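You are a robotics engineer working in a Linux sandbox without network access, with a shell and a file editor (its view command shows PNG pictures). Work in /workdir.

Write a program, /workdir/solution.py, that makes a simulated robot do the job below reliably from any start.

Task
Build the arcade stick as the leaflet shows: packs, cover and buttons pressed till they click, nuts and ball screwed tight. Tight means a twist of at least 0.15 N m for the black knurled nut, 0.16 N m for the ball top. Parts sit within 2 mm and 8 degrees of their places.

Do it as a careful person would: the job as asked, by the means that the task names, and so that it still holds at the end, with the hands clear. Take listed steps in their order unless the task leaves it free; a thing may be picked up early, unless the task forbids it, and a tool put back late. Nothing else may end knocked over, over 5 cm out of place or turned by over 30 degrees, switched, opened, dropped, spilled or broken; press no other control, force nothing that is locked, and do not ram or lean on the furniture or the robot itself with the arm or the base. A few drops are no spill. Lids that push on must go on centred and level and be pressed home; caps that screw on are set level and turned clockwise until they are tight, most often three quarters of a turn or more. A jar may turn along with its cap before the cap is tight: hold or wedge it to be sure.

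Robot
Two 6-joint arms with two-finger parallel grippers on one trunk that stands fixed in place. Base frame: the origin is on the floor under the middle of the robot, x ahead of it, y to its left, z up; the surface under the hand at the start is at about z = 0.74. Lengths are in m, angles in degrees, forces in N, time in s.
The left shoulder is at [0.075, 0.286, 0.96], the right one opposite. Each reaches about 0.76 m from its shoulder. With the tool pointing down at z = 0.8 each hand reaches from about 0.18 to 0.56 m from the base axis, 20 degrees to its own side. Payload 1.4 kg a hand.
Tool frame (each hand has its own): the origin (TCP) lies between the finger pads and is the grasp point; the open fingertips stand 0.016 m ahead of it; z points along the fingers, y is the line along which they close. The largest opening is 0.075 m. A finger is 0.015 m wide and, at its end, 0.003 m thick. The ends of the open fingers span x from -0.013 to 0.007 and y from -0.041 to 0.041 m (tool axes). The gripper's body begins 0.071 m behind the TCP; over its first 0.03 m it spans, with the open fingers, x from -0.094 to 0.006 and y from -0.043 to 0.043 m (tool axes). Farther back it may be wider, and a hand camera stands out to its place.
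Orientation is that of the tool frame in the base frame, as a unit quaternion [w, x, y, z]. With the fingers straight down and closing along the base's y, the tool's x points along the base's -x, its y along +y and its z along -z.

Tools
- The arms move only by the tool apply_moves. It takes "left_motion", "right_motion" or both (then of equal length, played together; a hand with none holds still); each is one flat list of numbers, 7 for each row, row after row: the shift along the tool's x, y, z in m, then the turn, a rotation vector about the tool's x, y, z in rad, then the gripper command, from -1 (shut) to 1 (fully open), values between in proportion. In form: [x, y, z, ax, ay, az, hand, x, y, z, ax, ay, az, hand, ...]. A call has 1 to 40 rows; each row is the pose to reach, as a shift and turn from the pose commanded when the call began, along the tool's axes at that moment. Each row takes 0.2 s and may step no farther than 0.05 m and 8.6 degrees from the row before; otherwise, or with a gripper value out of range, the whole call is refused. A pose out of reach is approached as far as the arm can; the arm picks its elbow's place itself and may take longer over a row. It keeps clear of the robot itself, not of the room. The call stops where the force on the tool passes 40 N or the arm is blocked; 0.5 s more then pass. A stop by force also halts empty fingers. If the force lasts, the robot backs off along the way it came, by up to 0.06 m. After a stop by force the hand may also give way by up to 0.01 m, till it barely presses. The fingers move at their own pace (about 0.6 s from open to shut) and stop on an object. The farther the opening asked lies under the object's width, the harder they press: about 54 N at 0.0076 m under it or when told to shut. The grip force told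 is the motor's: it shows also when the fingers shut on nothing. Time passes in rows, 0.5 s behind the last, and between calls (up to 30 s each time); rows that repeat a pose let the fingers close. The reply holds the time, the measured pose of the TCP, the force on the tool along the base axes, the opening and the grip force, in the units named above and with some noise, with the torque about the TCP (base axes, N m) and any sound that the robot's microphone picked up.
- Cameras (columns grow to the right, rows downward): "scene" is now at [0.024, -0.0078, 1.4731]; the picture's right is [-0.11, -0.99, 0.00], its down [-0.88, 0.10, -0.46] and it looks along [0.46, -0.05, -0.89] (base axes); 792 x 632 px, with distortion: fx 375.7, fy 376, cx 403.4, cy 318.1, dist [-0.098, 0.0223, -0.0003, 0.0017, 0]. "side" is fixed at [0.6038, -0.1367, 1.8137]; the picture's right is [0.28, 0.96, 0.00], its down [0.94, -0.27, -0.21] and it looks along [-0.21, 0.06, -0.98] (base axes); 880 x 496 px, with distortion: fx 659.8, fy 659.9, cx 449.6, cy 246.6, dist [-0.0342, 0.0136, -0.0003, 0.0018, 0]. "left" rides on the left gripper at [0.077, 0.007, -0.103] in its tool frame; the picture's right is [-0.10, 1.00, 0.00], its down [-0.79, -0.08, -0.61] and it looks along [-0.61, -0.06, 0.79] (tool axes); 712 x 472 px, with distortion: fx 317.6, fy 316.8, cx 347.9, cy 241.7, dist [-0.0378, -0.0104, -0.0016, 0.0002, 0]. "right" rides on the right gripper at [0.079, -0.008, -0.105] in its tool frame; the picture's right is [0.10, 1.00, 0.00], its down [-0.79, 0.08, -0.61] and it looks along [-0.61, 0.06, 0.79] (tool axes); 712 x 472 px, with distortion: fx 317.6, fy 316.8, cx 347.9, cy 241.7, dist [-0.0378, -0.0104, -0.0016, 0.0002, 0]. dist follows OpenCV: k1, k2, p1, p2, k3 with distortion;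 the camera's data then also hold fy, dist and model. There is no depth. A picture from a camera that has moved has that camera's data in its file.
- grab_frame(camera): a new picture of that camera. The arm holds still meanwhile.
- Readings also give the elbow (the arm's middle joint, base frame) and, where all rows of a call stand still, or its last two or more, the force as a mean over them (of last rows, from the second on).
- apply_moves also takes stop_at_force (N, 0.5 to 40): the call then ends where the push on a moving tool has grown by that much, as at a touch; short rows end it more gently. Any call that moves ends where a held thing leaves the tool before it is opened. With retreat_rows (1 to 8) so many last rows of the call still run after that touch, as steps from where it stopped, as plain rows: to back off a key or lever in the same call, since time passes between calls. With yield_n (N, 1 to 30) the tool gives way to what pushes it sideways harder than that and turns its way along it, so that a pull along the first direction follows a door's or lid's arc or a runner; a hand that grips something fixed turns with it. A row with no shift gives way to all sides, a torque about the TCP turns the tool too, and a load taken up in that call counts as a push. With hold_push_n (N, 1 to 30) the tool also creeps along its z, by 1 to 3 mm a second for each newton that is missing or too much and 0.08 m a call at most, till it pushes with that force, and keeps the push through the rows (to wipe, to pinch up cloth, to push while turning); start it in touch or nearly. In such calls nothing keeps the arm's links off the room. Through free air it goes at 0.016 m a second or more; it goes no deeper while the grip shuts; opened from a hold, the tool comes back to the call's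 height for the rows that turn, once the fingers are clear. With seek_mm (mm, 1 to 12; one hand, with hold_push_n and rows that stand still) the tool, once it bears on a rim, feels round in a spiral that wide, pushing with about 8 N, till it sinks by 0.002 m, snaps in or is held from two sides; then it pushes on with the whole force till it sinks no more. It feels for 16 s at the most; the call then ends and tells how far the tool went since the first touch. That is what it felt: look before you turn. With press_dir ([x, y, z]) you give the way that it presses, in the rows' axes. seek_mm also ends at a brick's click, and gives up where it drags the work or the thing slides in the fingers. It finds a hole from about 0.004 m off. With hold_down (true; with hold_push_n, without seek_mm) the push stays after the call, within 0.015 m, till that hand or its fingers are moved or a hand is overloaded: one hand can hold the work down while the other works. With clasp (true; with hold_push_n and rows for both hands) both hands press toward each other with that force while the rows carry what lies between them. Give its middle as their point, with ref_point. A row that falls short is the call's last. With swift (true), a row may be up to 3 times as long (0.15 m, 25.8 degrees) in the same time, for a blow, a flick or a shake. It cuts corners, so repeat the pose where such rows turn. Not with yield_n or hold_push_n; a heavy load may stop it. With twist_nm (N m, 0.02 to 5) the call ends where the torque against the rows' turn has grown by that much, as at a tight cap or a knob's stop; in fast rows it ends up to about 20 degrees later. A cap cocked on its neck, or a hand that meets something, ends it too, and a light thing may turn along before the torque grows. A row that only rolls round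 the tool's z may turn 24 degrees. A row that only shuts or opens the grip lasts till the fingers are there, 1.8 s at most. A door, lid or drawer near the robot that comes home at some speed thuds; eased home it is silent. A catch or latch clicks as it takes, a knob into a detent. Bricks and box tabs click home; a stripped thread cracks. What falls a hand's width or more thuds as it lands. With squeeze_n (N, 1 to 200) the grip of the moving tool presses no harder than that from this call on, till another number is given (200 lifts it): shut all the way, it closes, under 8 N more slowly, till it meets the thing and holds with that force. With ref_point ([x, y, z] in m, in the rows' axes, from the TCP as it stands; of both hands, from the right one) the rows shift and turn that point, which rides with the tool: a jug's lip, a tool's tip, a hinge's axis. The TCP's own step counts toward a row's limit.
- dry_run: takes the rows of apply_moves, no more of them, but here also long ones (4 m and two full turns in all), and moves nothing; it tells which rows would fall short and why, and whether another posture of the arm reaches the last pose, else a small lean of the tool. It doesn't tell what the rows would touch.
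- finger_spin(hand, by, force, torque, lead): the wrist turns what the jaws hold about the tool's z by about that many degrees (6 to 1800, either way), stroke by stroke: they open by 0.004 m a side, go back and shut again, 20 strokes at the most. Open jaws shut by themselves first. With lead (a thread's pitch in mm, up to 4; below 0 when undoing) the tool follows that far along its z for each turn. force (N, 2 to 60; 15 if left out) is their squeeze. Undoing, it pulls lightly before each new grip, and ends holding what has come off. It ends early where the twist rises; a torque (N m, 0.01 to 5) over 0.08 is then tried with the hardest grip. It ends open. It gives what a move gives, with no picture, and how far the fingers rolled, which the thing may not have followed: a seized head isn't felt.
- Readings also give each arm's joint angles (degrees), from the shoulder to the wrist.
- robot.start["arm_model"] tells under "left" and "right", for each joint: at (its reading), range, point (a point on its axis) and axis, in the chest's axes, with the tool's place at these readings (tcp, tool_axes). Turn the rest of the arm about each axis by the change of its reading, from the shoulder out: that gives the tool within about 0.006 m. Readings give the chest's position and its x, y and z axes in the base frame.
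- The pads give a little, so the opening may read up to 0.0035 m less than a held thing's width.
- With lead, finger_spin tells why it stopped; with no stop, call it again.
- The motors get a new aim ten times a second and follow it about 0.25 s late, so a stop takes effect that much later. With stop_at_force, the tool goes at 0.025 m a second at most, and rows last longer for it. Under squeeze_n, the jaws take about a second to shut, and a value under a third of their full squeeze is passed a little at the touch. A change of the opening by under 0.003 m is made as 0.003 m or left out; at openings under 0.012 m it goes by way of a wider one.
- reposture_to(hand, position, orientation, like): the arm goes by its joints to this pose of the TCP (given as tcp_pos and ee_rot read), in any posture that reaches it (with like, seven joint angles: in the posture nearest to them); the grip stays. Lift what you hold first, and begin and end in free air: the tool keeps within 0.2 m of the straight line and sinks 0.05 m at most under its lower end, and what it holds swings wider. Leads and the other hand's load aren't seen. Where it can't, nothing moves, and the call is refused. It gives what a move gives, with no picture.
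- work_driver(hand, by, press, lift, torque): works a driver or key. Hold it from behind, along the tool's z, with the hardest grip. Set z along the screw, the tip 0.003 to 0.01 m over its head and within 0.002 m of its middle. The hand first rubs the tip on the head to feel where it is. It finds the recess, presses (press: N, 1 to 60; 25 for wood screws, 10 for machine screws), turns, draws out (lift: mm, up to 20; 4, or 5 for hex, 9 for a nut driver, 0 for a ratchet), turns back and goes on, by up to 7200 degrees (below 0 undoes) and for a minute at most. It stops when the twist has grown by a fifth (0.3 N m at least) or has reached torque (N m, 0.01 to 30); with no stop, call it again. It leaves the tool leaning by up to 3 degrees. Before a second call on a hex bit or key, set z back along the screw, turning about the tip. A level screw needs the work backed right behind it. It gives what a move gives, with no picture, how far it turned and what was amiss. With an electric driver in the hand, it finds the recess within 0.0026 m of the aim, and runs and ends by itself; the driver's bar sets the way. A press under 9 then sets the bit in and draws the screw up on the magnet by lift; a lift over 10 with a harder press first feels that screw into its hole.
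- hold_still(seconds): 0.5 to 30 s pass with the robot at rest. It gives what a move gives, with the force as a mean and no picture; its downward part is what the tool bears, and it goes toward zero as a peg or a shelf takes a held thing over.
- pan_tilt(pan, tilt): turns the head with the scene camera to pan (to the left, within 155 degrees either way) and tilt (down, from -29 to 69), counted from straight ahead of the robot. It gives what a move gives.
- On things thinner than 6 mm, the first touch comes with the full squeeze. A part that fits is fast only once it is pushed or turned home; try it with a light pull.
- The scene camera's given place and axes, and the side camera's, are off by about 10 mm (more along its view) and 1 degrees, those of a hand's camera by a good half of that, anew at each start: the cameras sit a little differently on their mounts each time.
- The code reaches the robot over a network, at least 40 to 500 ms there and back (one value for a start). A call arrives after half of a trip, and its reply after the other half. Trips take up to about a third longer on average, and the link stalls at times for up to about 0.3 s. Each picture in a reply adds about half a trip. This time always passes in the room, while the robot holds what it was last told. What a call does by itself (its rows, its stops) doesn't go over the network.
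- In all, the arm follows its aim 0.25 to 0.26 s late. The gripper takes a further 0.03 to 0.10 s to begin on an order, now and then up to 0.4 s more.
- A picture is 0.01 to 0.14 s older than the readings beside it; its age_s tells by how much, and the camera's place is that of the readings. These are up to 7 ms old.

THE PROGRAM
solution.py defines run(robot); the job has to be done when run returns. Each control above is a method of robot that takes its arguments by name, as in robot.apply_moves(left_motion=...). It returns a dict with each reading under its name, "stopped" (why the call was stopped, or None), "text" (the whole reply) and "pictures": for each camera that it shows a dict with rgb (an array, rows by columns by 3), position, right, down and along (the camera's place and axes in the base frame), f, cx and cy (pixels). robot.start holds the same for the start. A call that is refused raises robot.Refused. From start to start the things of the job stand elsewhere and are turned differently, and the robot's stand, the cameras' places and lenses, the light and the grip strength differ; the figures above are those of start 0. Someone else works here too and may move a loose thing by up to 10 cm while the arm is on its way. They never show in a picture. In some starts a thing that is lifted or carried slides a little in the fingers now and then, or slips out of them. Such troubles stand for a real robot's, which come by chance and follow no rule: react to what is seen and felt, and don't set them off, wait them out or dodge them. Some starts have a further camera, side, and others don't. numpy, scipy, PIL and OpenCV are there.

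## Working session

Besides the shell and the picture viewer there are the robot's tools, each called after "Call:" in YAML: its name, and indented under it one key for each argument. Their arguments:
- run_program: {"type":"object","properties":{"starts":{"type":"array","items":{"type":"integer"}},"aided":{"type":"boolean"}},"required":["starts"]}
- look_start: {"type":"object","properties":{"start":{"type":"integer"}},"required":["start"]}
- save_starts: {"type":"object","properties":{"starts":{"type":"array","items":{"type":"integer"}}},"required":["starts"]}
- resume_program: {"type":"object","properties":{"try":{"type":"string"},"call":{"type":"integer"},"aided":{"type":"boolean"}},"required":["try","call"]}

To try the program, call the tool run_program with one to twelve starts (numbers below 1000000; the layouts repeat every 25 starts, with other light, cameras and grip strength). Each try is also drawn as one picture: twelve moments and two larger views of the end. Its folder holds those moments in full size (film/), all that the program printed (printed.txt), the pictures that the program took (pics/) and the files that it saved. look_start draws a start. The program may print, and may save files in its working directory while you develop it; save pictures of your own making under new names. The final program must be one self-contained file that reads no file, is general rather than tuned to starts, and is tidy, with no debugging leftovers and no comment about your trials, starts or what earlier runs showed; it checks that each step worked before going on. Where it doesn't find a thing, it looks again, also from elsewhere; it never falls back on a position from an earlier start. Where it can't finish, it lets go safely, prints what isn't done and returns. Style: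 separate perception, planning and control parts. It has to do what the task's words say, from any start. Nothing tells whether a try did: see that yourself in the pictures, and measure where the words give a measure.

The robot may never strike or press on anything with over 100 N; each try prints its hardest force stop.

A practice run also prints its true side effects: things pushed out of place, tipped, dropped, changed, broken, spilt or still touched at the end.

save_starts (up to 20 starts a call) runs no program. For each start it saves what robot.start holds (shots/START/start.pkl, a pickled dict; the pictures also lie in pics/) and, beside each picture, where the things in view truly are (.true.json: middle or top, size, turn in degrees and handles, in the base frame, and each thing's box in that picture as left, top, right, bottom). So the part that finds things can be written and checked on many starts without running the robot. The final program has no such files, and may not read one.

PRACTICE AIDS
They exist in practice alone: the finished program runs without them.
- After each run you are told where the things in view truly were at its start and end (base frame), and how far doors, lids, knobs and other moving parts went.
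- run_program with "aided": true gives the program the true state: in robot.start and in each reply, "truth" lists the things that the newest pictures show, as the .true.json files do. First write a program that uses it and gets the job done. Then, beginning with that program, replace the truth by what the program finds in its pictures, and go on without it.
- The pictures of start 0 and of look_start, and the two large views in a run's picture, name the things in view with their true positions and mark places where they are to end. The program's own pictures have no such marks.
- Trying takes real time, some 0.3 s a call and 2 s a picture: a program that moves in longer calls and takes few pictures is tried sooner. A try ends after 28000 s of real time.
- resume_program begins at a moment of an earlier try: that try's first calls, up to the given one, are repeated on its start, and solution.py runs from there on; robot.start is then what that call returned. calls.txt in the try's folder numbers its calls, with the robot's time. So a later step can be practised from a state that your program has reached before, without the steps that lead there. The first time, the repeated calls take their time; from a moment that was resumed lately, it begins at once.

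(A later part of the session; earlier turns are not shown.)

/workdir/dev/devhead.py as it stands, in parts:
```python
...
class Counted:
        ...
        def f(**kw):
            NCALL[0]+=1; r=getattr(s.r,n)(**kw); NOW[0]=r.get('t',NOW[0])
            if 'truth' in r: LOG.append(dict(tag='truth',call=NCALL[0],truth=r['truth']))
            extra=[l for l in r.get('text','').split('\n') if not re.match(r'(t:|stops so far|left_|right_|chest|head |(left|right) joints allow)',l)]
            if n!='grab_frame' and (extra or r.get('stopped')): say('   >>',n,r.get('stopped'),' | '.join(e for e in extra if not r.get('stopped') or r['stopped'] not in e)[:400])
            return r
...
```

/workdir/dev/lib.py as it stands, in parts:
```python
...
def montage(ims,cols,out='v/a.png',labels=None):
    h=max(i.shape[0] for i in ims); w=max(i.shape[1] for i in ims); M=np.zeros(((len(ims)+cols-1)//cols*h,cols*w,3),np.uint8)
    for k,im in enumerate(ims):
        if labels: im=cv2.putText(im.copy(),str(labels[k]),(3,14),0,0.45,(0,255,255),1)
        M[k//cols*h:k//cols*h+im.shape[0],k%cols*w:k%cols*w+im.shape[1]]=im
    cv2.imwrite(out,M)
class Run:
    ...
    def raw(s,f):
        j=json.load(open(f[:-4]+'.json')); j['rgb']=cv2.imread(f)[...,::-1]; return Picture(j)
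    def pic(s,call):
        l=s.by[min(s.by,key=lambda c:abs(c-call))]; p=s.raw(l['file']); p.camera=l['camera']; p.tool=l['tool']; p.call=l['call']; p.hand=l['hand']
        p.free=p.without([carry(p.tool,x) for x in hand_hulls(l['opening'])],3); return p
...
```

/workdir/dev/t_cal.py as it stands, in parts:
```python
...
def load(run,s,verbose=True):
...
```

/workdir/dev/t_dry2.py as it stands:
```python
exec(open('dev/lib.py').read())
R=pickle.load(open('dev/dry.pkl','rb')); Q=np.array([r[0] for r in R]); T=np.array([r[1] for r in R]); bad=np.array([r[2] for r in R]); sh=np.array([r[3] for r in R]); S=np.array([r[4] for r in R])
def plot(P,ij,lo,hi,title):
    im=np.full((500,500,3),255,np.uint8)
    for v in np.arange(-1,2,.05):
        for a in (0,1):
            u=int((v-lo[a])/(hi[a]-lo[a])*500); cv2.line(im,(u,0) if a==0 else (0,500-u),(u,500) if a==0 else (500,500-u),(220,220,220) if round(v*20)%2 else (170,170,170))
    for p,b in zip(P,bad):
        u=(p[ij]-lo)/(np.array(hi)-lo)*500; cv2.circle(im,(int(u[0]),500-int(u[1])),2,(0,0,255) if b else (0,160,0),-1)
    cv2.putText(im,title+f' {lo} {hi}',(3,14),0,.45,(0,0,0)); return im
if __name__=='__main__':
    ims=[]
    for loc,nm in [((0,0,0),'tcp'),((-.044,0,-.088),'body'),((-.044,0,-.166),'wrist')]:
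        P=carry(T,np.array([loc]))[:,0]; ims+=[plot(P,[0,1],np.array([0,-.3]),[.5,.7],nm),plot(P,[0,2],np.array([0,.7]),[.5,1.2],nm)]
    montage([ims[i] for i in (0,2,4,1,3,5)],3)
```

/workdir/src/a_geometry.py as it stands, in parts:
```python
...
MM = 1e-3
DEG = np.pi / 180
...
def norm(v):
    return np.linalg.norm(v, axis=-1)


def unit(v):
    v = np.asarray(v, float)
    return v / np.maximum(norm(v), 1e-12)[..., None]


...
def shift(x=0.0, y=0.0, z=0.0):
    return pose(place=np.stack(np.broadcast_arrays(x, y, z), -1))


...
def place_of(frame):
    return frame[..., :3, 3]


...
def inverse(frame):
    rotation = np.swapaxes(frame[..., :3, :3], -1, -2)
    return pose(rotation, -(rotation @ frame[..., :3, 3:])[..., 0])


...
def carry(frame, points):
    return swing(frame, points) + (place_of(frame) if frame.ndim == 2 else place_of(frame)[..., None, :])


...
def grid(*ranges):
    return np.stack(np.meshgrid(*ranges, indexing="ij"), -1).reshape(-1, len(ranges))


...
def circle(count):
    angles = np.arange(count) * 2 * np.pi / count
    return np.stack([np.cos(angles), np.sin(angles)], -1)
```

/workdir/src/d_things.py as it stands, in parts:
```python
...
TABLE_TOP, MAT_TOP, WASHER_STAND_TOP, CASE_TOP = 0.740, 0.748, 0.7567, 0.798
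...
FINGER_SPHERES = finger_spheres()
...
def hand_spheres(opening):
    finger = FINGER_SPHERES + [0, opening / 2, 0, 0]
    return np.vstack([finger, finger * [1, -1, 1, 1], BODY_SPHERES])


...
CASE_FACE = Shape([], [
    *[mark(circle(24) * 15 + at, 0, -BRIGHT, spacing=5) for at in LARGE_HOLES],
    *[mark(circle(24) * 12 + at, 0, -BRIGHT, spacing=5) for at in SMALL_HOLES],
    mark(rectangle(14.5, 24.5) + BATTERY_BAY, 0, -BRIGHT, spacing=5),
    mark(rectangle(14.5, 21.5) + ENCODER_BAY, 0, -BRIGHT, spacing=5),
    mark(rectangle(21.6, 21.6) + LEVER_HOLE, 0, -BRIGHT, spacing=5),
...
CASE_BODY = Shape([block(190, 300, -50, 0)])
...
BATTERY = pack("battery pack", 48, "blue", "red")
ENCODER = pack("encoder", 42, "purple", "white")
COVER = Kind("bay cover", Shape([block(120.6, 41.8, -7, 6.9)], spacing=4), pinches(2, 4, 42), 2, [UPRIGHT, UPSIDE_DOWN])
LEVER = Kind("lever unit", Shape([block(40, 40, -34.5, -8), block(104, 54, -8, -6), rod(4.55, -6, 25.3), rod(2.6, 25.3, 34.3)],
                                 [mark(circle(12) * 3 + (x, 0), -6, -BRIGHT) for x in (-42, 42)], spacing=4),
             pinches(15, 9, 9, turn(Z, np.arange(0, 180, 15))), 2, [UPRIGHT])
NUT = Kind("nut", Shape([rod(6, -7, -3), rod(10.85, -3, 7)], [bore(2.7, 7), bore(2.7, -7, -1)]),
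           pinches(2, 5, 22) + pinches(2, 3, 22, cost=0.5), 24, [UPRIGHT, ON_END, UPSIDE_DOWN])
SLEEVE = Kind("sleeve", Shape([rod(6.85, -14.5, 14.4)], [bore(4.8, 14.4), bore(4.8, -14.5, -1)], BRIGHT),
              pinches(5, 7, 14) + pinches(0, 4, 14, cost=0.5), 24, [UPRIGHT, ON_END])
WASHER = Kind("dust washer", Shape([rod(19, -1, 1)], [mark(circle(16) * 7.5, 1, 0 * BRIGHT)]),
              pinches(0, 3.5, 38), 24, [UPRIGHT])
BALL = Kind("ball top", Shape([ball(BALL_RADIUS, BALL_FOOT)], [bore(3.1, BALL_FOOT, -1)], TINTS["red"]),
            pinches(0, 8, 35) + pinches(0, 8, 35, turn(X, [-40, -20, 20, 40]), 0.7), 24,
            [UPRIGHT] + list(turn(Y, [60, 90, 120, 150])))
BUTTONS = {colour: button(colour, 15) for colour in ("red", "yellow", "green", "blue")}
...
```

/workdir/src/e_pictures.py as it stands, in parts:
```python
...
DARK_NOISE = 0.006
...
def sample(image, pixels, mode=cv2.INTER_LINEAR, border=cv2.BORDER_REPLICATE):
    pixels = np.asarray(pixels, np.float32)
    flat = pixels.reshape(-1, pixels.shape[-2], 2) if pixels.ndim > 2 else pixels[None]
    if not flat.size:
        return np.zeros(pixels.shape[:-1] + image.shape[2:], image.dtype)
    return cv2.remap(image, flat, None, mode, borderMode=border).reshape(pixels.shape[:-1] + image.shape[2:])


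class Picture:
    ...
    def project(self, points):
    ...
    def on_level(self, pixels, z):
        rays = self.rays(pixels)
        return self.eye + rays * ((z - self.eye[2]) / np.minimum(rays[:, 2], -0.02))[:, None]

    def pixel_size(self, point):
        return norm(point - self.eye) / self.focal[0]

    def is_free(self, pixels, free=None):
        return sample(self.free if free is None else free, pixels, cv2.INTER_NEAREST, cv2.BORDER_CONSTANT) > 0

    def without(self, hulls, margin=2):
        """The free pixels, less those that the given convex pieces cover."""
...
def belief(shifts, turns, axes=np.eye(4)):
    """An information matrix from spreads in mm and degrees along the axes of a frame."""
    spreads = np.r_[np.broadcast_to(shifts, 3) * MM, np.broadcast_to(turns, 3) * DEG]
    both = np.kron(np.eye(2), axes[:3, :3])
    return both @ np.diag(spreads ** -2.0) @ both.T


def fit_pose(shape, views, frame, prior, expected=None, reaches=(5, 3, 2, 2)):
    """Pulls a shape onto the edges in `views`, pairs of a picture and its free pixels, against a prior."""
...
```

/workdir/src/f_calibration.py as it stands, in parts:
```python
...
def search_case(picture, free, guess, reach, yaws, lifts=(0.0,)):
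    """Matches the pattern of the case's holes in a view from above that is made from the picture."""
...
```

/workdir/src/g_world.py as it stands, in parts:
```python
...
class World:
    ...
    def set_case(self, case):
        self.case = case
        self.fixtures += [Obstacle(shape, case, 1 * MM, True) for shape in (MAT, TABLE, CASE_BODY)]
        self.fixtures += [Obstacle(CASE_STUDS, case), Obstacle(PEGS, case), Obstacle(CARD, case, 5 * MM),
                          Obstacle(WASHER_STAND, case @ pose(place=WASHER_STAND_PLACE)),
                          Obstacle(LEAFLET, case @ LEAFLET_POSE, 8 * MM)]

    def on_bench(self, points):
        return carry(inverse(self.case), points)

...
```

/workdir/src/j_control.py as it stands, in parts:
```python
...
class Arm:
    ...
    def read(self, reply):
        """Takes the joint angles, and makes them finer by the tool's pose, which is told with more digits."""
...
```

View /workdir/v/a.png

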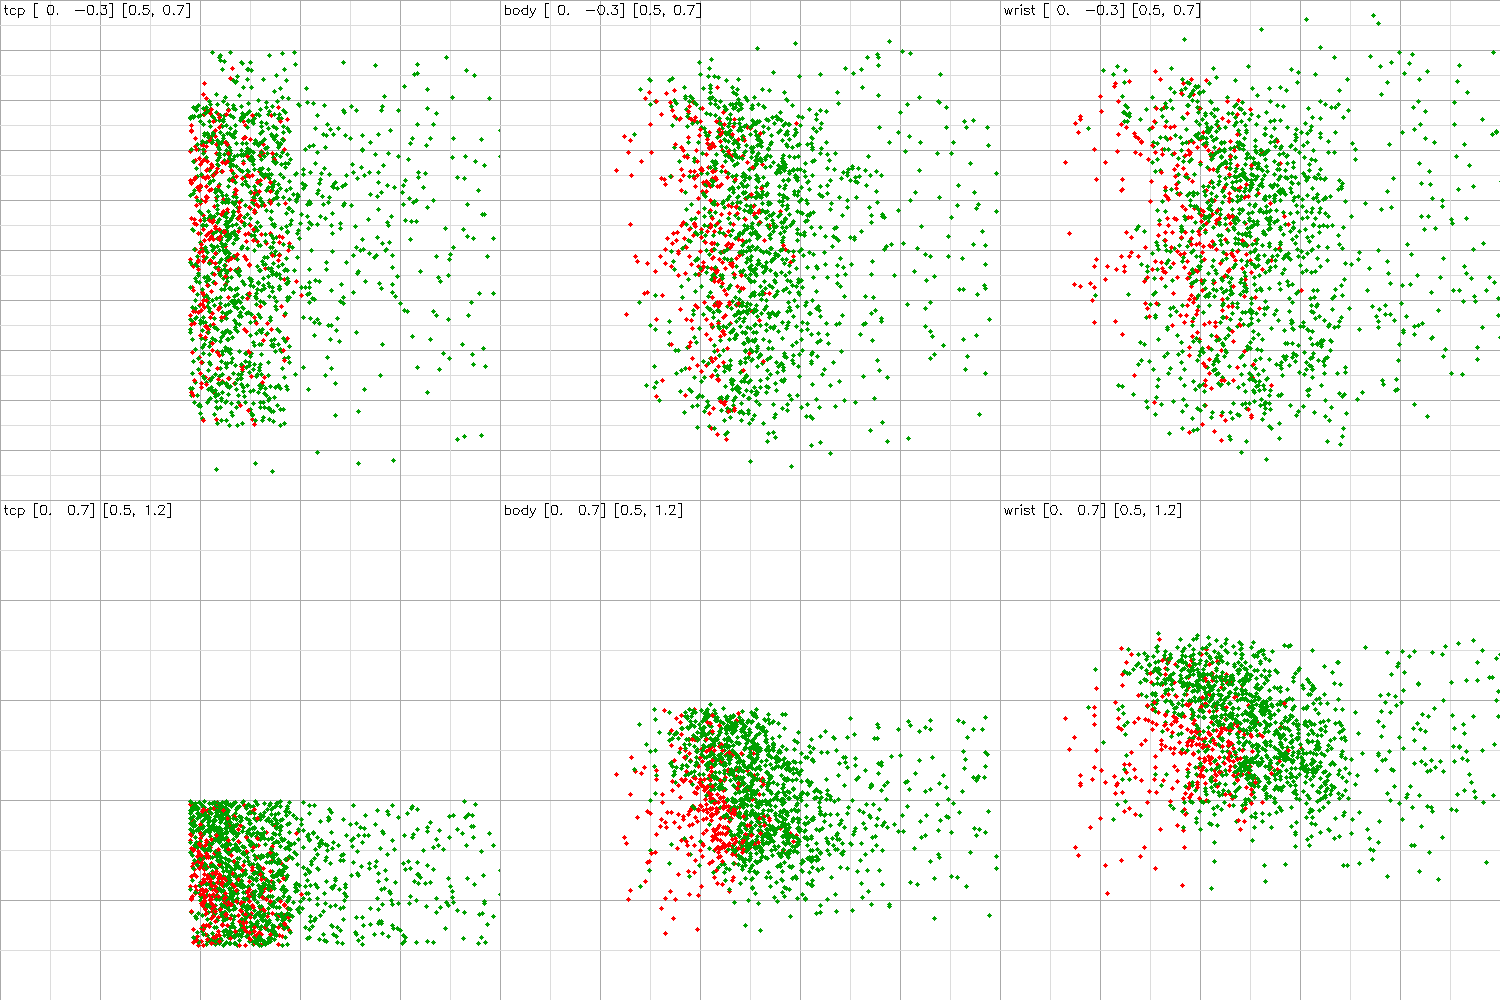

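```bash
cd /workdir && cat > dev/t_dry3.py <<'EOF'
exec(open('dev/t_dry2.py').read().split("if __name__")[0])
from scipy.optimize import minimize,least_squares
def boxd(P,lo,hi):
    b=np.maximum(lo-P,P-hi); return norm(np.maximum(b,0))+np.minimum(b.max(-1),0)
def cyl(P,c,r,z0,z1):
    b=np.stack([norm(P[...,:2]-c)-r,np.maximum(z0-P[...,2],P[...,2]-z1)],-1); return norm(np.maximum(b,0))+np.minimum(b.max(-1),0)
S0=np.array([(0,0,0,25),(-20,30,-40,25),(-20,-30,-40,25),(-44,40,-88,30),(-44,-40,-88,30),(-80,30,-88,25),(-80,-30,-88,25),(-44,0,-125,50),(-44,0,-175,50),(-44,0,-235,52),(45,0,-115,25),(78,0,-104,40)],float)
p0=np.r_[S0.ravel(),160,790,882,430,60,300,60,880,1050]
def dist(p,detail=False):
    s=p[:-9].reshape(-1,4); c=p[-9:]; P=carry(T,s[:,:3]*MM)/MM
    d=np.stack([boxd(P,np.array([-200,-c[3],c[1]]),np.array([c[0],c[3],c[2]])),cyl(P,c[4:6],c[6],c[7],c[8])],-1)-s[:,3,None]
    return d if detail else d.reshape(len(T),-1).min(1)
y=np.where(bad,-1,1)
def res(p,w): return np.r_[np.sqrt(2*np.logaddexp(0,-y*dist(p)/w)+1e-9),(p-p0)/25]
p=p0.copy()
for w in (8,4,2,1):
    p=least_squares(res,p,args=(w,),loss='soft_l1',max_nfev=40).x; d=dist(p); print(w,'missed bad',(bad&(d>0)).sum(),'false',(~bad&(d<0)).sum(),bad.sum())
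print(p[:-9].reshape(-1,4),p[-9:]); D=dist(p,True)
import collections; print(collections.Counter(tuple(map(int,np.unravel_index(x.argmin(),x.shape))) for x in D[bad]))
for i in np.flatnonzero((bad&(d>2))|(~bad&(d<-4))): print(bad[i],'%.0f'%d[i],sh[i],Q[i],place_of(T[i]),np.unravel_index(D[i].argmin(),D[i].shape))
EOF
python3 dev/t_dry3.py
```

```text
8 missed bad 62 false 10 318
4 missed bad 33 false 18 318
2 missed bad 27 false 17 318
1 missed bad 19 false 15 318
[[  -1.8     0.07   -0.94   22.78]
 [ -13.85   21.12  -34.65   44.07]
 [ -11.87  -13.33  -22.35   44.86]
 [ -43.42   33.5   -64.18   35.43]
 [  -5.98  -46.96  -63.05   23.16]
 [ -72.35   36.35  -69.04   29.77]
 [ -70.09  -35.39  -67.89   35.87]
 [ -41.64    2.07 -123.21   46.74]
 [ -46.95   -4.27 -173.48   37.93]
 [ -44.     -7.64 -232.58   29.92]
 [  87.82    9.27 -123.3    18.6 ]
 [  78.45   -0.85 -113.03   15.61]] [ 158.05  778.75  854.57  430.94   56.02  301.47   57.41  879.06 1033.03]
Counter({(6, 0): 60, (10, 0): 51, (2, 0): 42, (1, 0): 39, (4, 0): 30, (10, 1): 30, (5, 0): 24, (11, 0): 11, (3, 0): 10, (7, 0): 7, (8, 0): 4, (8, 1): 3, (11, 1): 3, (3, 1): 1, (5, 1): 1, (6, 1): 1, (9, 0): 1})
True 3 0.004 [  1.36   5.95 139.16  55.84 106.29 -69.33] [0.2  0.38 0.85] (np.int64(2), np.int64(0))
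False -5 0.0 [  67.82   21.58  114.63   47.14   85.17 -104.42] [0.21 0.01 0.83] (np.int64(2), np.int64(0))
True 6 0.006 [ 31.73  -5.15 154.18  23.31  97.49  92.68] [0.23 0.17 0.8 ] (np.int64(1), np.int64(0))
True 3 0.006 [-76.74  24.31 140.11  24.04  61.82  66.66] [0.22 0.47 0.78] (np.int64(1), np.int64(0))
True 4 0.009 [  7.73   8.08 133.8   60.76  87.78 -45.3 ] [0.2  0.31 0.85] (np.int64(2), np.int64(0))
True 5 0.007 [ 36.56  27.92 118.67  55.13  69.9   78.38] [0.2  0.08 0.83] (np.int64(1), np.int64(0))
True 4 0.007 [-31.61 -16.51 146.6   43.33  98.51  36.37] [0.2  0.38 0.86] (np.int64(1), np.int64(0))
False -7 0.0 [-39.7  -27.24 157.56  53.03  65.26 111.71] [0.23 0.3  0.87] (np.int64(5), np.int64(1))
True 2 0.004 [ 11.7   17.35 136.29  48.27  88.92 -29.33] [0.2  0.29 0.81] (np.int64(2), np.int64(0))
True 13 0.005 [-32.91   0.73 160.93  -8.23 119.28  43.9 ] [0.23 0.47 0.79] (np.int64(1), np.int64(0))
False -8 0.0 [ -9.24 -13.13 153.78  29.42  58.02 -16.08] [0.23 0.25 0.84] (np.int64(10), np.int64(1))
True 6 0.007 [-57.68 -33.78 166.68   0.44  79.6   -0.82] [0.21 0.48 0.86] (np.int64(10), np.int64(0))
False -7 0.0 [ 61.88  25.34 152.41 -28.55 108.7  -74.92] [0.29 0.08 0.76] (np.int64(6), np.int64(0))
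False -11 0.0 [ 40.55  27.36 169.89 -71.78 107.76  33.27] [0.31 0.13 0.77] (np.int64(10), np.int64(0))
```

```bash
cd /workdir && cat > dev/t_dry4.py <<'EOF'
exec(open('dev/t_dry3.py').read().split("S0=")[0])
F=hand_spheres(.05)[:2*len(FINGER_SPHERES)]/MM
F=F[F[:,3]>0][::1]
PF=carry(T,F[:,:3]*MM)/MM
B0=np.array([(-75,30,-80,25),(-15,30,-80,25),(-44,0,-125,44),(-44,0,-175,40),(-44,0,-235,35),(30,0,-115,17),(80,0,-112,24)],float)
p0=np.r_[B0.ravel(),160,790,862,430,25,60,300,60,880,1040,10]
def dist(p,detail=False):
    s=p[:-11].reshape(-1,4); s=np.vstack([s,s[:2]*[1,-1,1,1]]); c=p[-11:]; P=np.concatenate([carry(T,s[:,:3]*MM)/MM,PF],1); r=np.r_[s[:,3],F[:,3]]
    d=np.stack([boxd(P,np.array([-200,-c[3],c[1]]),np.array([c[0],c[3],c[2]]))-c[4],cyl(P,c[5:7],c[7],c[8],c[9])-c[10]],-1)-r[:,None]
    return d if detail else d.reshape(len(T),-1).min(1)
y=np.where(bad,-1,1)
def res(p,w): return np.r_[np.sqrt(2*np.logaddexp(0,-y*dist(p)/w)+1e-9),(p-p0)/15]
p=p0.copy()
for w in (6,3,1.5):
    p=least_squares(res,p,args=(w,),loss='soft_l1',max_nfev=25).x; d=dist(p); print(w,'missed bad',(bad&(d>0)).sum(),'false',(~bad&(d<0)).sum(),bad.sum(),np.sort(d[bad])[-8:])
print(p[:-11].reshape(-1,4),p[-11:]); D=dist(p,True)
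import collections; print(collections.Counter(tuple(map(int,np.unravel_index(x.argmin(),x.shape))) for x in D[bad]))
EOF
python3 dev/t_dry4.py
```

```text
6 missed bad 43 false 9 318 [4.23 4.37 4.39 5.21 5.27 5.67 6.51 6.88]
3 missed bad 18 false 12 318 [1.59 1.7  1.88 2.06 2.86 3.46 4.26 6.95]
1.5 missed bad 13 false 13 318 [0.88 0.95 1.05 1.52 2.68 2.82 3.12 7.09]
[[ -69.05   36.73  -65.45   20.52]
 [  -6.5    36.37  -60.9    18.14]
 [ -32.84    8.48 -123.1    36.04]
 [ -45.33   -5.94 -169.41   15.97]
 [ -47.14   -7.44 -238.37   15.79]
 [  28.75    2.47 -112.37    8.41]
 [  82.41    7.88 -121.7     9.64]] [ 160.11  804.31  853.86  430.15   12.08   60.45  301.92   61.03  879.22 1029.44    6.65]
Counter({(6, 0): 54, (7, 0): 54, (8, 0): 33, (6, 1): 32, (0, 0): 31, (1, 0): 21, (2, 0): 16, (90, 0): 9, (57, 0): 6, (89, 0): 4, (5, 0): 4, (98, 0): 3, (27, 0): 3, (85, 0): 3, (2, 1): 3, (12, 0): 3, (3, 0): 3, (72, 0): 2, (53, 0): 2, (47, 0): 2, (54, 0): 2, (79, 0): 2, (67, 0): 2, (95, 0): 2, (63, 0): 2, (4, 0): 2, (96, 0): 1, (39, 0): 1, (50, 0): 1, (41, 0): 1, (33, 0): 1, (78, 0): 1, (58, 0): 1, (0, 1): 1, (55, 0): 1, (44, 0): 1, (49, 0): 1, (45, 0): 1, (80, 0): 1, (22, 0): 1, (46, 0): 1, (9, 0): 1, (94, 0): 1, (7, 1): 1})
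```

```bash
cd /workdir && cat > dev/t_targets.py <<'EOF'
exec(open('dev/lib.py').read())
want=sys.argv[1].split(','); ims=[]; lab=[]
for d in sorted(glob.glob('runs/01[12]_start*')):
    r=Run(d)
    for l in r.L:
        if l['tag']=='target' and any(w in l['kind'] for w in want):
            p=r.pic(l['number']); c=p.project(place_of(l['frame'])); half=int(float(sys.argv[2])*MM/p.pixel_size(place_of(l['frame'])))
            x0,y0=np.round(c).astype(int)-half; sc=float(sys.argv[3])/(2*half)
            im=cv2.warpAffine((255*(p.rgb/255.)**.8).astype(np.uint8)[...,::-1].copy(),np.array([[sc,0,-x0*sc],[0,sc,-y0*sc]],float),(int(sys.argv[3]),)*2,flags=cv2.INTER_CUBIC)
            ims.append(im); lab.append('%d/%d'%(int(d[-3:])%25,l['number']))
print(len(ims)); montage(ims,1500//int(sys.argv[3]),labels=lab)
EOF
python3 dev/t_targets.py nut,sleeve,washer 32 115
```

```text
110
```

View /workdir/v/a.png

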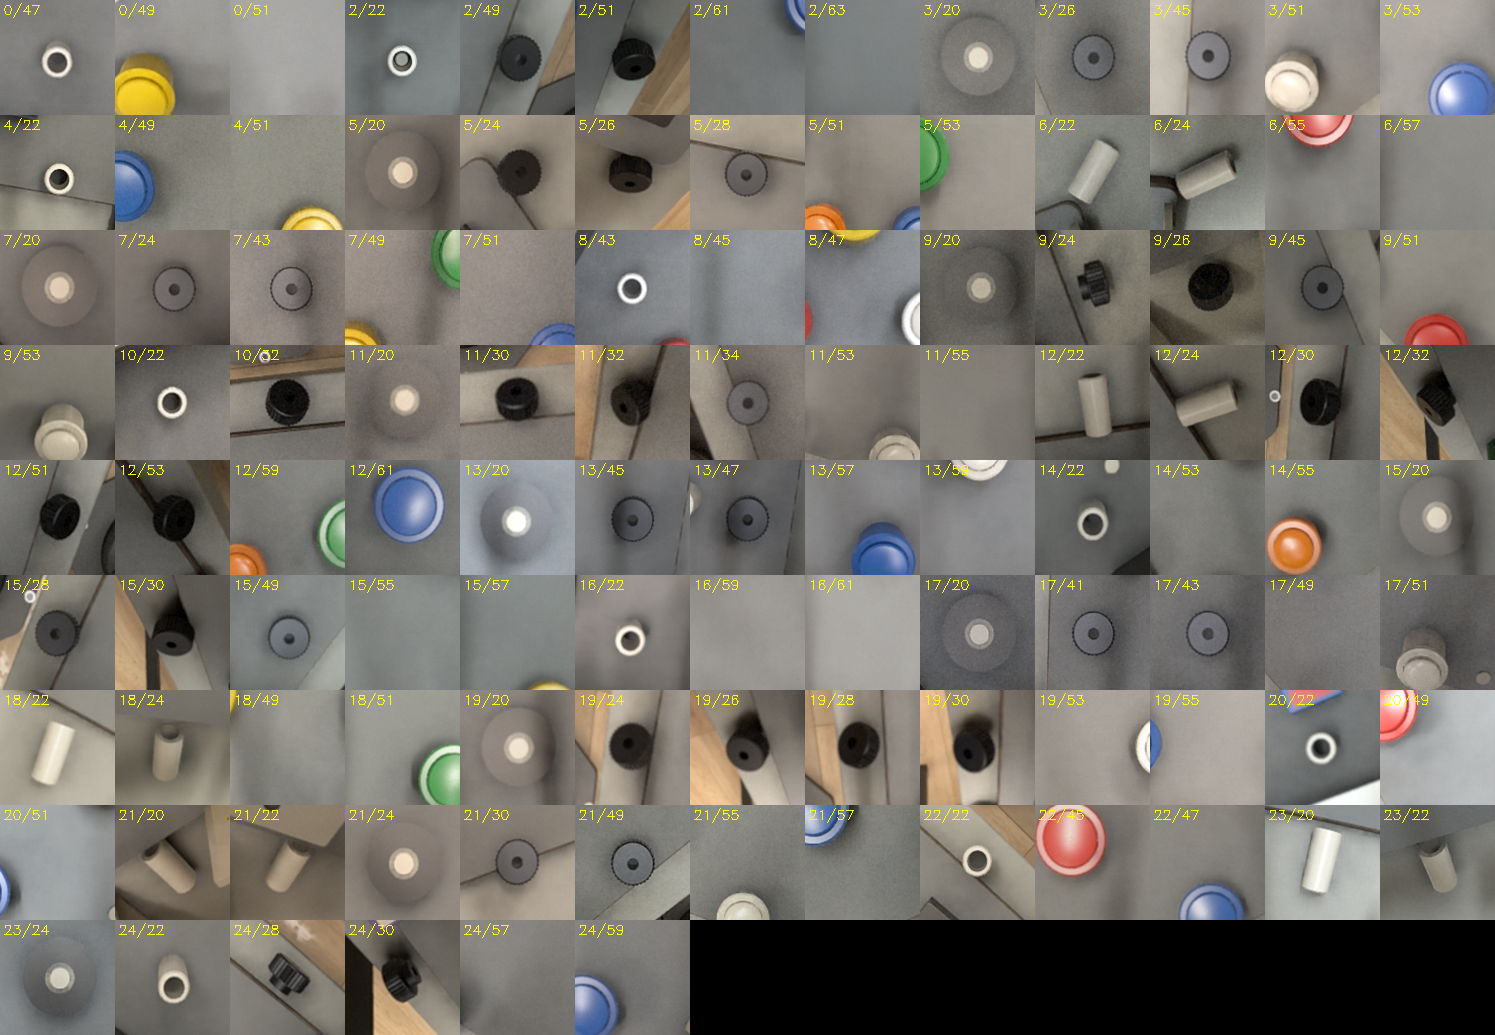

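```bash
cd /workdir && cat >> dev/lib.py <<'EOF'
TR=pickle.load(open('/workdir/dev/truth.pkl','rb'))
NAMES={'lever':LEVER,'sleeve':SLEEVE,'washer':WASHER,'battery':BATTERY,'encoder':ENCODER,'cover':COVER,'nut':NUT,'ball':BALL,**{c+' button':k for c,k in BUTTONS.items()}}
def kind_of(n): return [k for s,k in NAMES.items() if s in n][0]
DATA=sorted(glob.glob('/workdir/runs/01[12]_start*'))
def dataset(d):
    r=Run(d); r.s=int(d.split('start')[-1])%25; r.W=W=World(); W.set_case([l for l in r.L if l['tag']=='case'][0]['case']); T=TR[r.s]
    w=[t for t in T if 'washer' in t['name']][0]['centre']; M=W.case@inverse(shift(w[0]+.066,w[1]-.255,CASE_TOP))
    r.truth=[(kind_of(t['name']),carry(M,np.array(t['centre'])),t) for t in T]
    r.scene=p=r.raw(r.scenes[0]); g=search_case(p,p.free,W.case,.04,[0]); f=fit_pose(CASE_FACE,[(p,p.free)],g,belief(15,1),reaches=(3,2,2)); p.camera=W.case@inverse(f.frame)@p.camera
    return r
EOF
cat > dev/t_over.py <<'EOF'
exec(open('dev/lib.py').read())
CELL=2*MM
ims=[]
for d in [DATA[int(i)] for i in sys.argv[1:]]:
    r=dataset(d); p=r.scene; W=r.W
    xs,ys=np.arange(-.22,.36,CELL),np.arange(-.66,.56,CELL); plane=grid(xs,ys,[MAT_TOP+.006-CASE_TOP]).reshape(len(xs),len(ys),3)
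    px=p.project(carry(W.case,plane)); im=sample(p.rgb,px)[::-1,::-1,::-1].copy(); im=cv2.resize(im,None,fx=1.22,fy=1.22)
    for ob in W.fixtures[1:]:
        for pc in ob.shape.pieces:
            c=carry(ob.frame,pc.corners); q=W.on_bench(p.on_level(p.project(c),MAT_TOP+.006)); u=np.c_[(ys[-1]-q[:,1]),(xs[-1]-q[:,0])]/CELL*1.22
            cv2.polylines(im,[cv2.convexHull(np.round(u).astype(np.int32))],True,(0,255,255),1)
    ims.append(im)
montage(ims,2)
EOF
python3 dev/t_over.py 0 1 5 10 13 23
```

```text
(no output)
```

View /workdir/v/a.png

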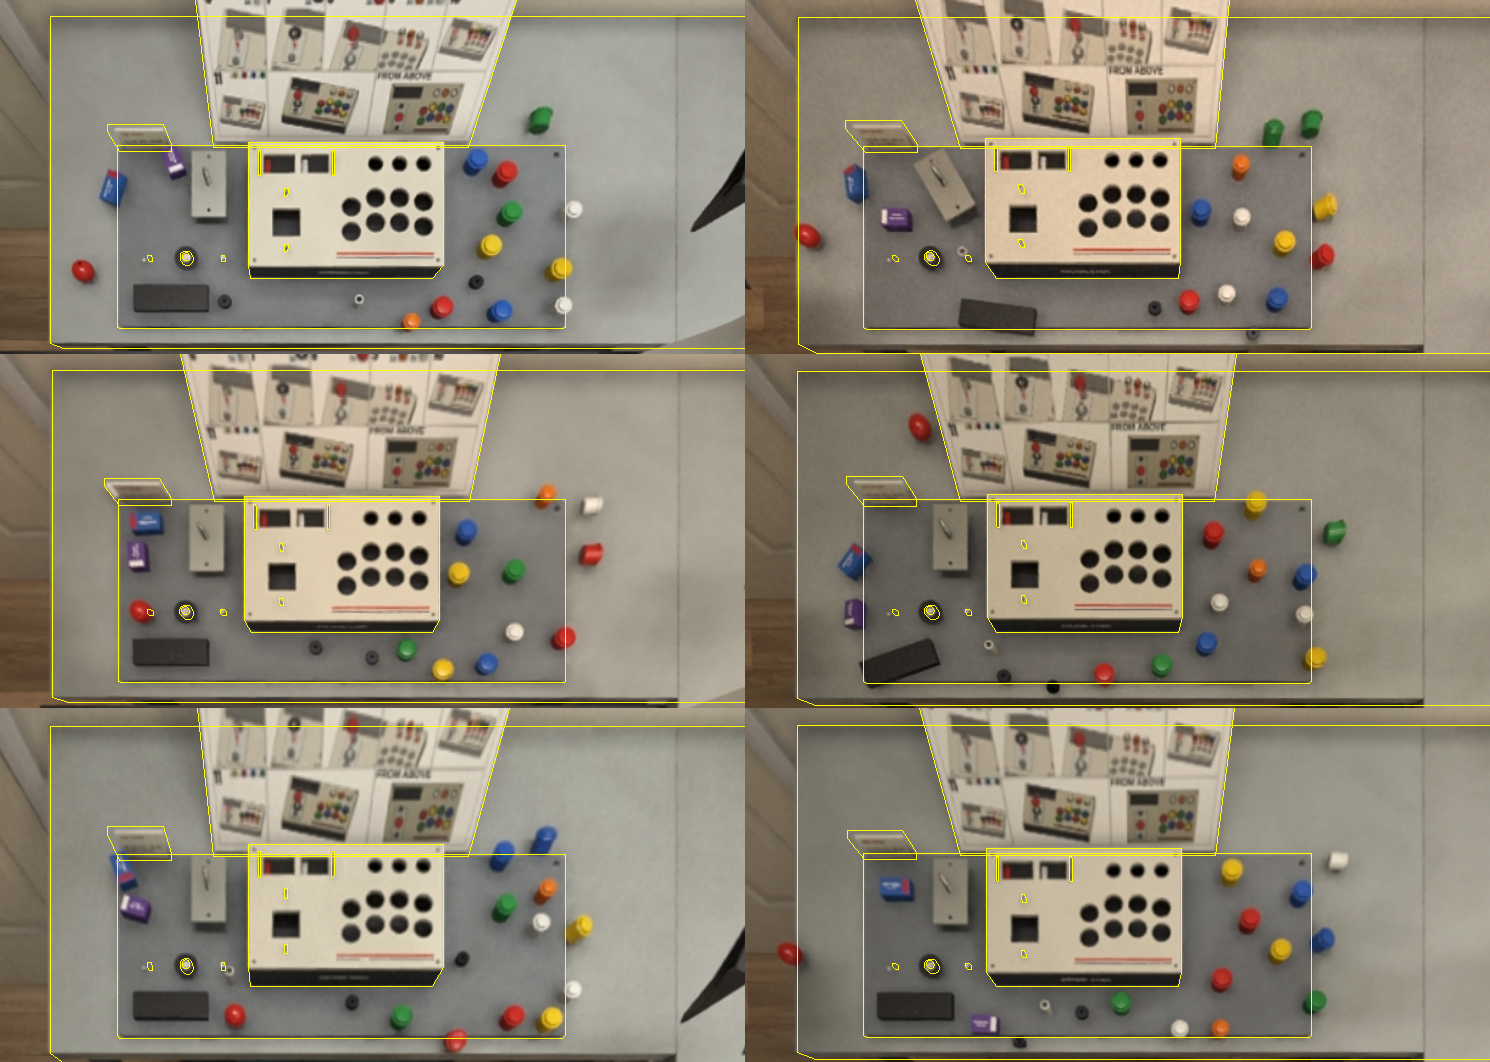

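```bash
cd /workdir && cat > dev/t_col.py <<'EOF'
exec(open('dev/lib.py').read())
import collections
C=collections.defaultdict(list)
for d in DATA:
    r=dataset(d); W=r.W; pics=[r.scene]+[r.pic(l['call']) for l in r.looks[::2]]
    for p in pics:
        g=grid(np.arange(-.17,.12,.01),np.arange(-.36,.36,.01),[MAT_TOP-CASE_TOP]); px=p.project(carry(W.case,g)); free=p.without([carry(W.case,CASE_BODY.corners)]); ok=p.is_free(px,free)
        if ok.sum()<50: continue
        bg=np.median(np.log(sample(p.light,px[ok])+DARK_NOISE),0)
        for k,c,t in r.truth:
            if t['tilt']>3 and k is not BALL: continue
            top=c+Z*(k.shape.corners[:,2].max()*.8 if k is not LEVER else -.006); rad={WASHER:.014,SLEEVE:.006,LEVER:.018}.get(k,.007)
            px=p.project(top+np.c_[circle(12)*rad,np.zeros(12)])
            if p.is_free(px,free).all(): C[k.name,p is r.scene].append(np.median(np.log(sample(p.light,px)+DARK_NOISE),0)-bg)
for (n,sc),v in sorted(C.items()):
    v=np.array(v); m=v.mean(1); c=v-m[:,None]; hue=np.arctan2((c[:,1]-c[:,2])/2**.5,(2*c[:,0]-c[:,1]-c[:,2])/6**.5)/DEG; h0=np.arctan2(np.sin(hue*DEG).mean(),np.cos(hue*DEG).mean())/DEG; hue=h0+(hue-h0+180)%360-180
    P=lambda x:np.percentile(x,[3,50,97]); print('%-14s'%n,'scene' if sc else 'hand ',len(v),'bright',P(m),'chroma',P(norm(c)),'hue',P(hue).round(),'dir',unit(np.median(c,0)))
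EOF
python3 dev/t_col.py
```

```text
ball top       hand  74 bright [-1.61 -0.9   0.5 ] chroma [1.04 2.42 2.72] hue [2. 6. 8.] dir [ 0.81 -0.34 -0.48]
ball top       scene 24 bright [-1.35 -1.01 -0.79] chroma [1.73 2.32 2.58] hue [4. 5. 7.] dir [ 0.82 -0.36 -0.46]
battery pack   hand  45 bright [-0.89  0.16  0.55] chroma [0.54 0.87 1.37] hue [-149. -142. -124.] dir [-0.62 -0.11  0.77]
battery pack   scene 17 bright [0.06 0.17 0.29] chroma [0.69 0.79 0.87] hue [-143. -141. -137.] dir [-0.62 -0.12  0.77]
bay cover      hand  71 bright [-2.12 -1.6  -0.31] chroma [0.02 0.07 0.19] hue [-75.  20.  79.] dir [ 0.75 -0.18 -0.64]
bay cover      scene 23 bright [-1.79 -1.62 -1.33] chroma [0.05 0.07 0.11] hue [ 3. 21. 34.] dir [ 0.76 -0.13 -0.64]
blue button    hand  37 bright [-0.73 -0.16  0.62] chroma [0.84 1.49 1.97] hue [-149. -145. -138.] dir [-0.66 -0.08  0.75]
blue button    scene 18 bright [-0.46 -0.32 -0.15] chroma [1.55 1.7  1.75] hue [-148. -147. -145.] dir [-0.69 -0.04  0.73]
dust washer    hand  92 bright [-2.02 -1.2   0.12] chroma [0.02 0.08 0.18] hue [-60.  20.  82.] dir [ 0.75 -0.13 -0.65]
dust washer    scene 24 bright [-1.83 -1.68 -1.44] chroma [0.06 0.09 0.14] hue [15. 28. 36.] dir [ 0.72 -0.03 -0.69]
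encoder        hand  67 bright [-0.79  0.15  0.76] chroma [0.26 0.59 0.95] hue [-93. -86. -74.] dir [ 0.05 -0.72  0.69]
encoder        scene 20 bright [-0.1   0.12  0.35] chroma [0.45 0.55 0.65] hue [-90. -87. -85.] dir [ 0.05 -0.74  0.68]
green button   hand  50 bright [-0.98 -0.51  0.35] chroma [0.68 1.35 1.48] hue [124. 130. 133.] dir [-0.52  0.81 -0.28]
green button   scene 22 bright [-0.77 -0.65 -0.47] chroma [1.23 1.36 1.42] hue [128. 129. 131.] dir [-0.52  0.81 -0.28]
lever unit     hand  68 bright [-0.19  0.28  2.26] chroma [0.01 0.18 0.25] hue [-105.   48.  225.] dir [ 0.51  0.23 -0.83]
lever unit     scene 24 bright [0.33 0.49 0.69] chroma [0.15 0.17 0.21] hue [45. 48. 53.] dir [ 0.55  0.25 -0.8 ]
nut            hand  112 bright [-2.69 -1.71 -0.12] chroma [0.02 0.11 0.22] hue [-255. -127.   28.] dir [-0.5  -0.35  0.79]
nut            scene 36 bright [-2.29 -1.68 -1.09] chroma [0.02 0.06 0.11] hue [-181. -126.  -43.] dir [-0.48 -0.34  0.81]
orange button  hand  68 bright [-0.71 -0.11  0.3 ] chroma [1.53 2.33 2.8 ] hue [28. 36. 40.] dir [ 0.66  0.09 -0.75]
orange button  scene 23 bright [-0.26 -0.1  -0.02] chroma [1.78 2.27 2.43] hue [33. 36. 39.] dir [ 0.67  0.08 -0.74]
red button     hand  44 bright [-1.11 -0.73  0.35] chroma [1.2  2.3  2.64] hue [1. 5. 6.] dir [ 0.81 -0.34 -0.47]
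red button     scene 18 bright [-0.95 -0.81 -0.42] chroma [2.06 2.43 2.51] hue [4. 6. 6.] dir [ 0.81 -0.34 -0.47]
sleeve         hand  60 bright [-0.48  0.43  1.53] chroma [0.02 0.13 0.24] hue [ 28.  39. 156.] dir [ 0.67  0.12 -0.74]
sleeve         scene 19 bright [0.29 0.56 0.89] chroma [0.04 0.09 0.15] hue [32. 42. 78.] dir [ 0.65  0.15 -0.75]
white button   hand  113 bright [0.75 1.38 1.73] chroma [0.02 0.1  0.24] hue [ 16.  42. 211.] dir [ 0.61  0.16 -0.78]
white button   scene 44 bright [1.14 1.42 1.56] chroma [0.02 0.1  0.15] hue [ 35.  43. 175.] dir [ 0.58  0.21 -0.79]
yellow button  hand  44 bright [-0.54  0.4   0.98] chroma [0.77 2.2  3.19] hue [52. 54. 61.] dir [ 0.46  0.35 -0.81]
yellow button  scene 19 bright [0.04 0.23 0.5 ] chroma [1.62 2.77 3.05] hue [54. 55. 60.] dir [ 0.48  0.33 -0.81]
```

```bash
cd /workdir && python3 - <<'EOF'
import pickle,numpy as np
TR=pickle.load(open('dev/truth.pkl','rb'))
print(TR[0][0])
for s in range(25):
    print(s,' '.join('%s(%.3f,%.3f,%.3f)t%d%s'%(t['name'].split()[-2 if 'button' in t['name'] or 'ball' in t['name'] or 'pack' in t['name'] else -1][:4],*t['centre'],t['tilt'],'' if 'ball' not in t['name'] else t['size']) for t in TR[s] if t['tilt']>3 or 'ball' in t['name']))
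EOF
```

```text
{'name': 'lever unit', 'centre': [0.445, 0.125, 0.782], 'size': [0.054, 0.104, 0.069], 'yaw': -90.0, 'tilt': 0, 'foot_top_z': [0.748, 0.817], 'box': [550, 216, 602, 286]}
0 batt(0.450,0.285,0.756)t20 ball(0.313,0.333,0.757)t155[0.035, 0.035, 0.033]
1 ball(0.246,0.448,0.765)t0[0.035, 0.035, 0.033]
2 batt(0.557,0.488,0.755)t21 nut(0.316,-0.162,0.748)t14 ball(0.471,0.565,0.758)t33[0.035, 0.035, 0.033] red(0.436,-0.274,0.758)t21 gree(0.637,-0.193,0.758)t23
3 batt(0.493,0.288,0.755)t15 ball(0.331,0.158,0.765)t0[0.035, 0.035, 0.033] yell(0.662,-0.407,0.756)t85
4 ball(0.433,0.235,0.765)t0[0.035, 0.035, 0.033] yell(0.659,-0.436,0.756)t85
5 nut(0.245,0.438,0.748)t15 ball(0.283,0.510,0.757)t78[0.035, 0.035, 0.033] red(0.279,-0.343,0.756)t85
6 slee(0.538,0.388,0.746)t90 ball(0.333,0.335,0.765)t0[0.035, 0.035, 0.033] whit(0.511,-0.398,0.753)t85 red(0.430,-0.395,0.756)t85
7 ball(0.554,0.425,0.758)t33[0.035, 0.035, 0.033] whit(0.465,-0.435,0.753)t85
8 ball(0.496,0.263,0.765)t0[0.035, 0.035, 0.033]
9 nut(0.539,0.264,0.751)t90 ball(0.378,0.441,0.757)t180[0.035, 0.035, 0.033] yell(0.540,-0.269,0.758)t20
10 batt(0.392,0.342,0.755)t12 nut(0.212,0.037,0.749)t43 ball(0.367,0.271,0.765)t0[0.035, 0.035, 0.033] red(0.557,-0.301,0.756)t85
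11 batt(0.468,0.440,0.755)t14 modu(0.382,0.440,0.754)t25 nut(0.267,0.116,0.750)t47 ball(0.687,0.333,0.757)t0[0.035, 0.035, 0.033]
12 slee(0.453,0.345,0.746)t90 nut(0.317,-0.119,0.750)t50 nut(0.317,0.095,0.750)t51 ball(0.433,0.285,0.765)t0[0.035, 0.035, 0.033] blue(0.407,-0.442,0.756)t85
13 modu(0.219,0.367,0.755)t19 ball(0.498,0.309,0.765)t0[0.035, 0.035, 0.033] oran(0.559,-0.334,0.753)t85 yell(0.309,-0.379,0.759)t45
14 ball(0.400,0.084,0.765)t0[0.035, 0.035, 0.033] yell(0.544,-0.474,0.758)t20 blue(0.689,-0.418,0.758)t21
15 modu(0.558,0.386,0.756)t17 nut(0.266,0.046,0.748)t15 ball(0.451,0.444,0.757)t155[0.035, 0.035, 0.033] blue(0.262,-0.087,0.758)t22
16 batt(0.477,0.340,0.754)t16 cove(0.352,0.331,0.755)t7 ball(0.298,0.064,0.765)t0[0.035, 0.035, 0.033] gree(0.511,-0.424,0.758)t21 blue(0.333,-0.424,0.758)t21
17 ball(0.383,0.235,0.765)t0[0.035, 0.035, 0.033] blue(0.608,-0.453,0.756)t85
18 slee(0.270,0.502,0.746)t90 modu(0.442,0.489,0.755)t17 ball(0.333,0.435,0.765)t0[0.035, 0.035, 0.033]
19 nut(0.315,0.185,0.749)t27 nut(0.313,0.257,0.749)t43 ball(0.433,0.285,0.765)t0[0.035, 0.035, 0.033] red(0.372,-0.436,0.756)t85
20 ball(0.328,0.213,0.765)t0[0.035, 0.035, 0.033] whit(0.666,-0.285,0.753)t85
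21 slee(0.640,0.210,0.746)t90 batt(0.594,0.336,0.756)t16 ball(0.371,0.128,0.765)t0[0.035, 0.035, 0.033] red(0.659,-0.296,0.756)t85
22 ball(0.433,0.285,0.765)t0[0.035, 0.035, 0.033]
23 slee(0.454,0.499,0.746)t90 nut(0.217,0.202,0.750)t46 ball(0.242,0.276,0.765)t0[0.035, 0.035, 0.033]
24 nut(0.263,0.171,0.751)t90 ball(0.406,0.545,0.757)t0[0.035, 0.035, 0.033] whit(0.559,-0.351,0.753)t85 blue(0.426,-0.324,0.758)t21
```

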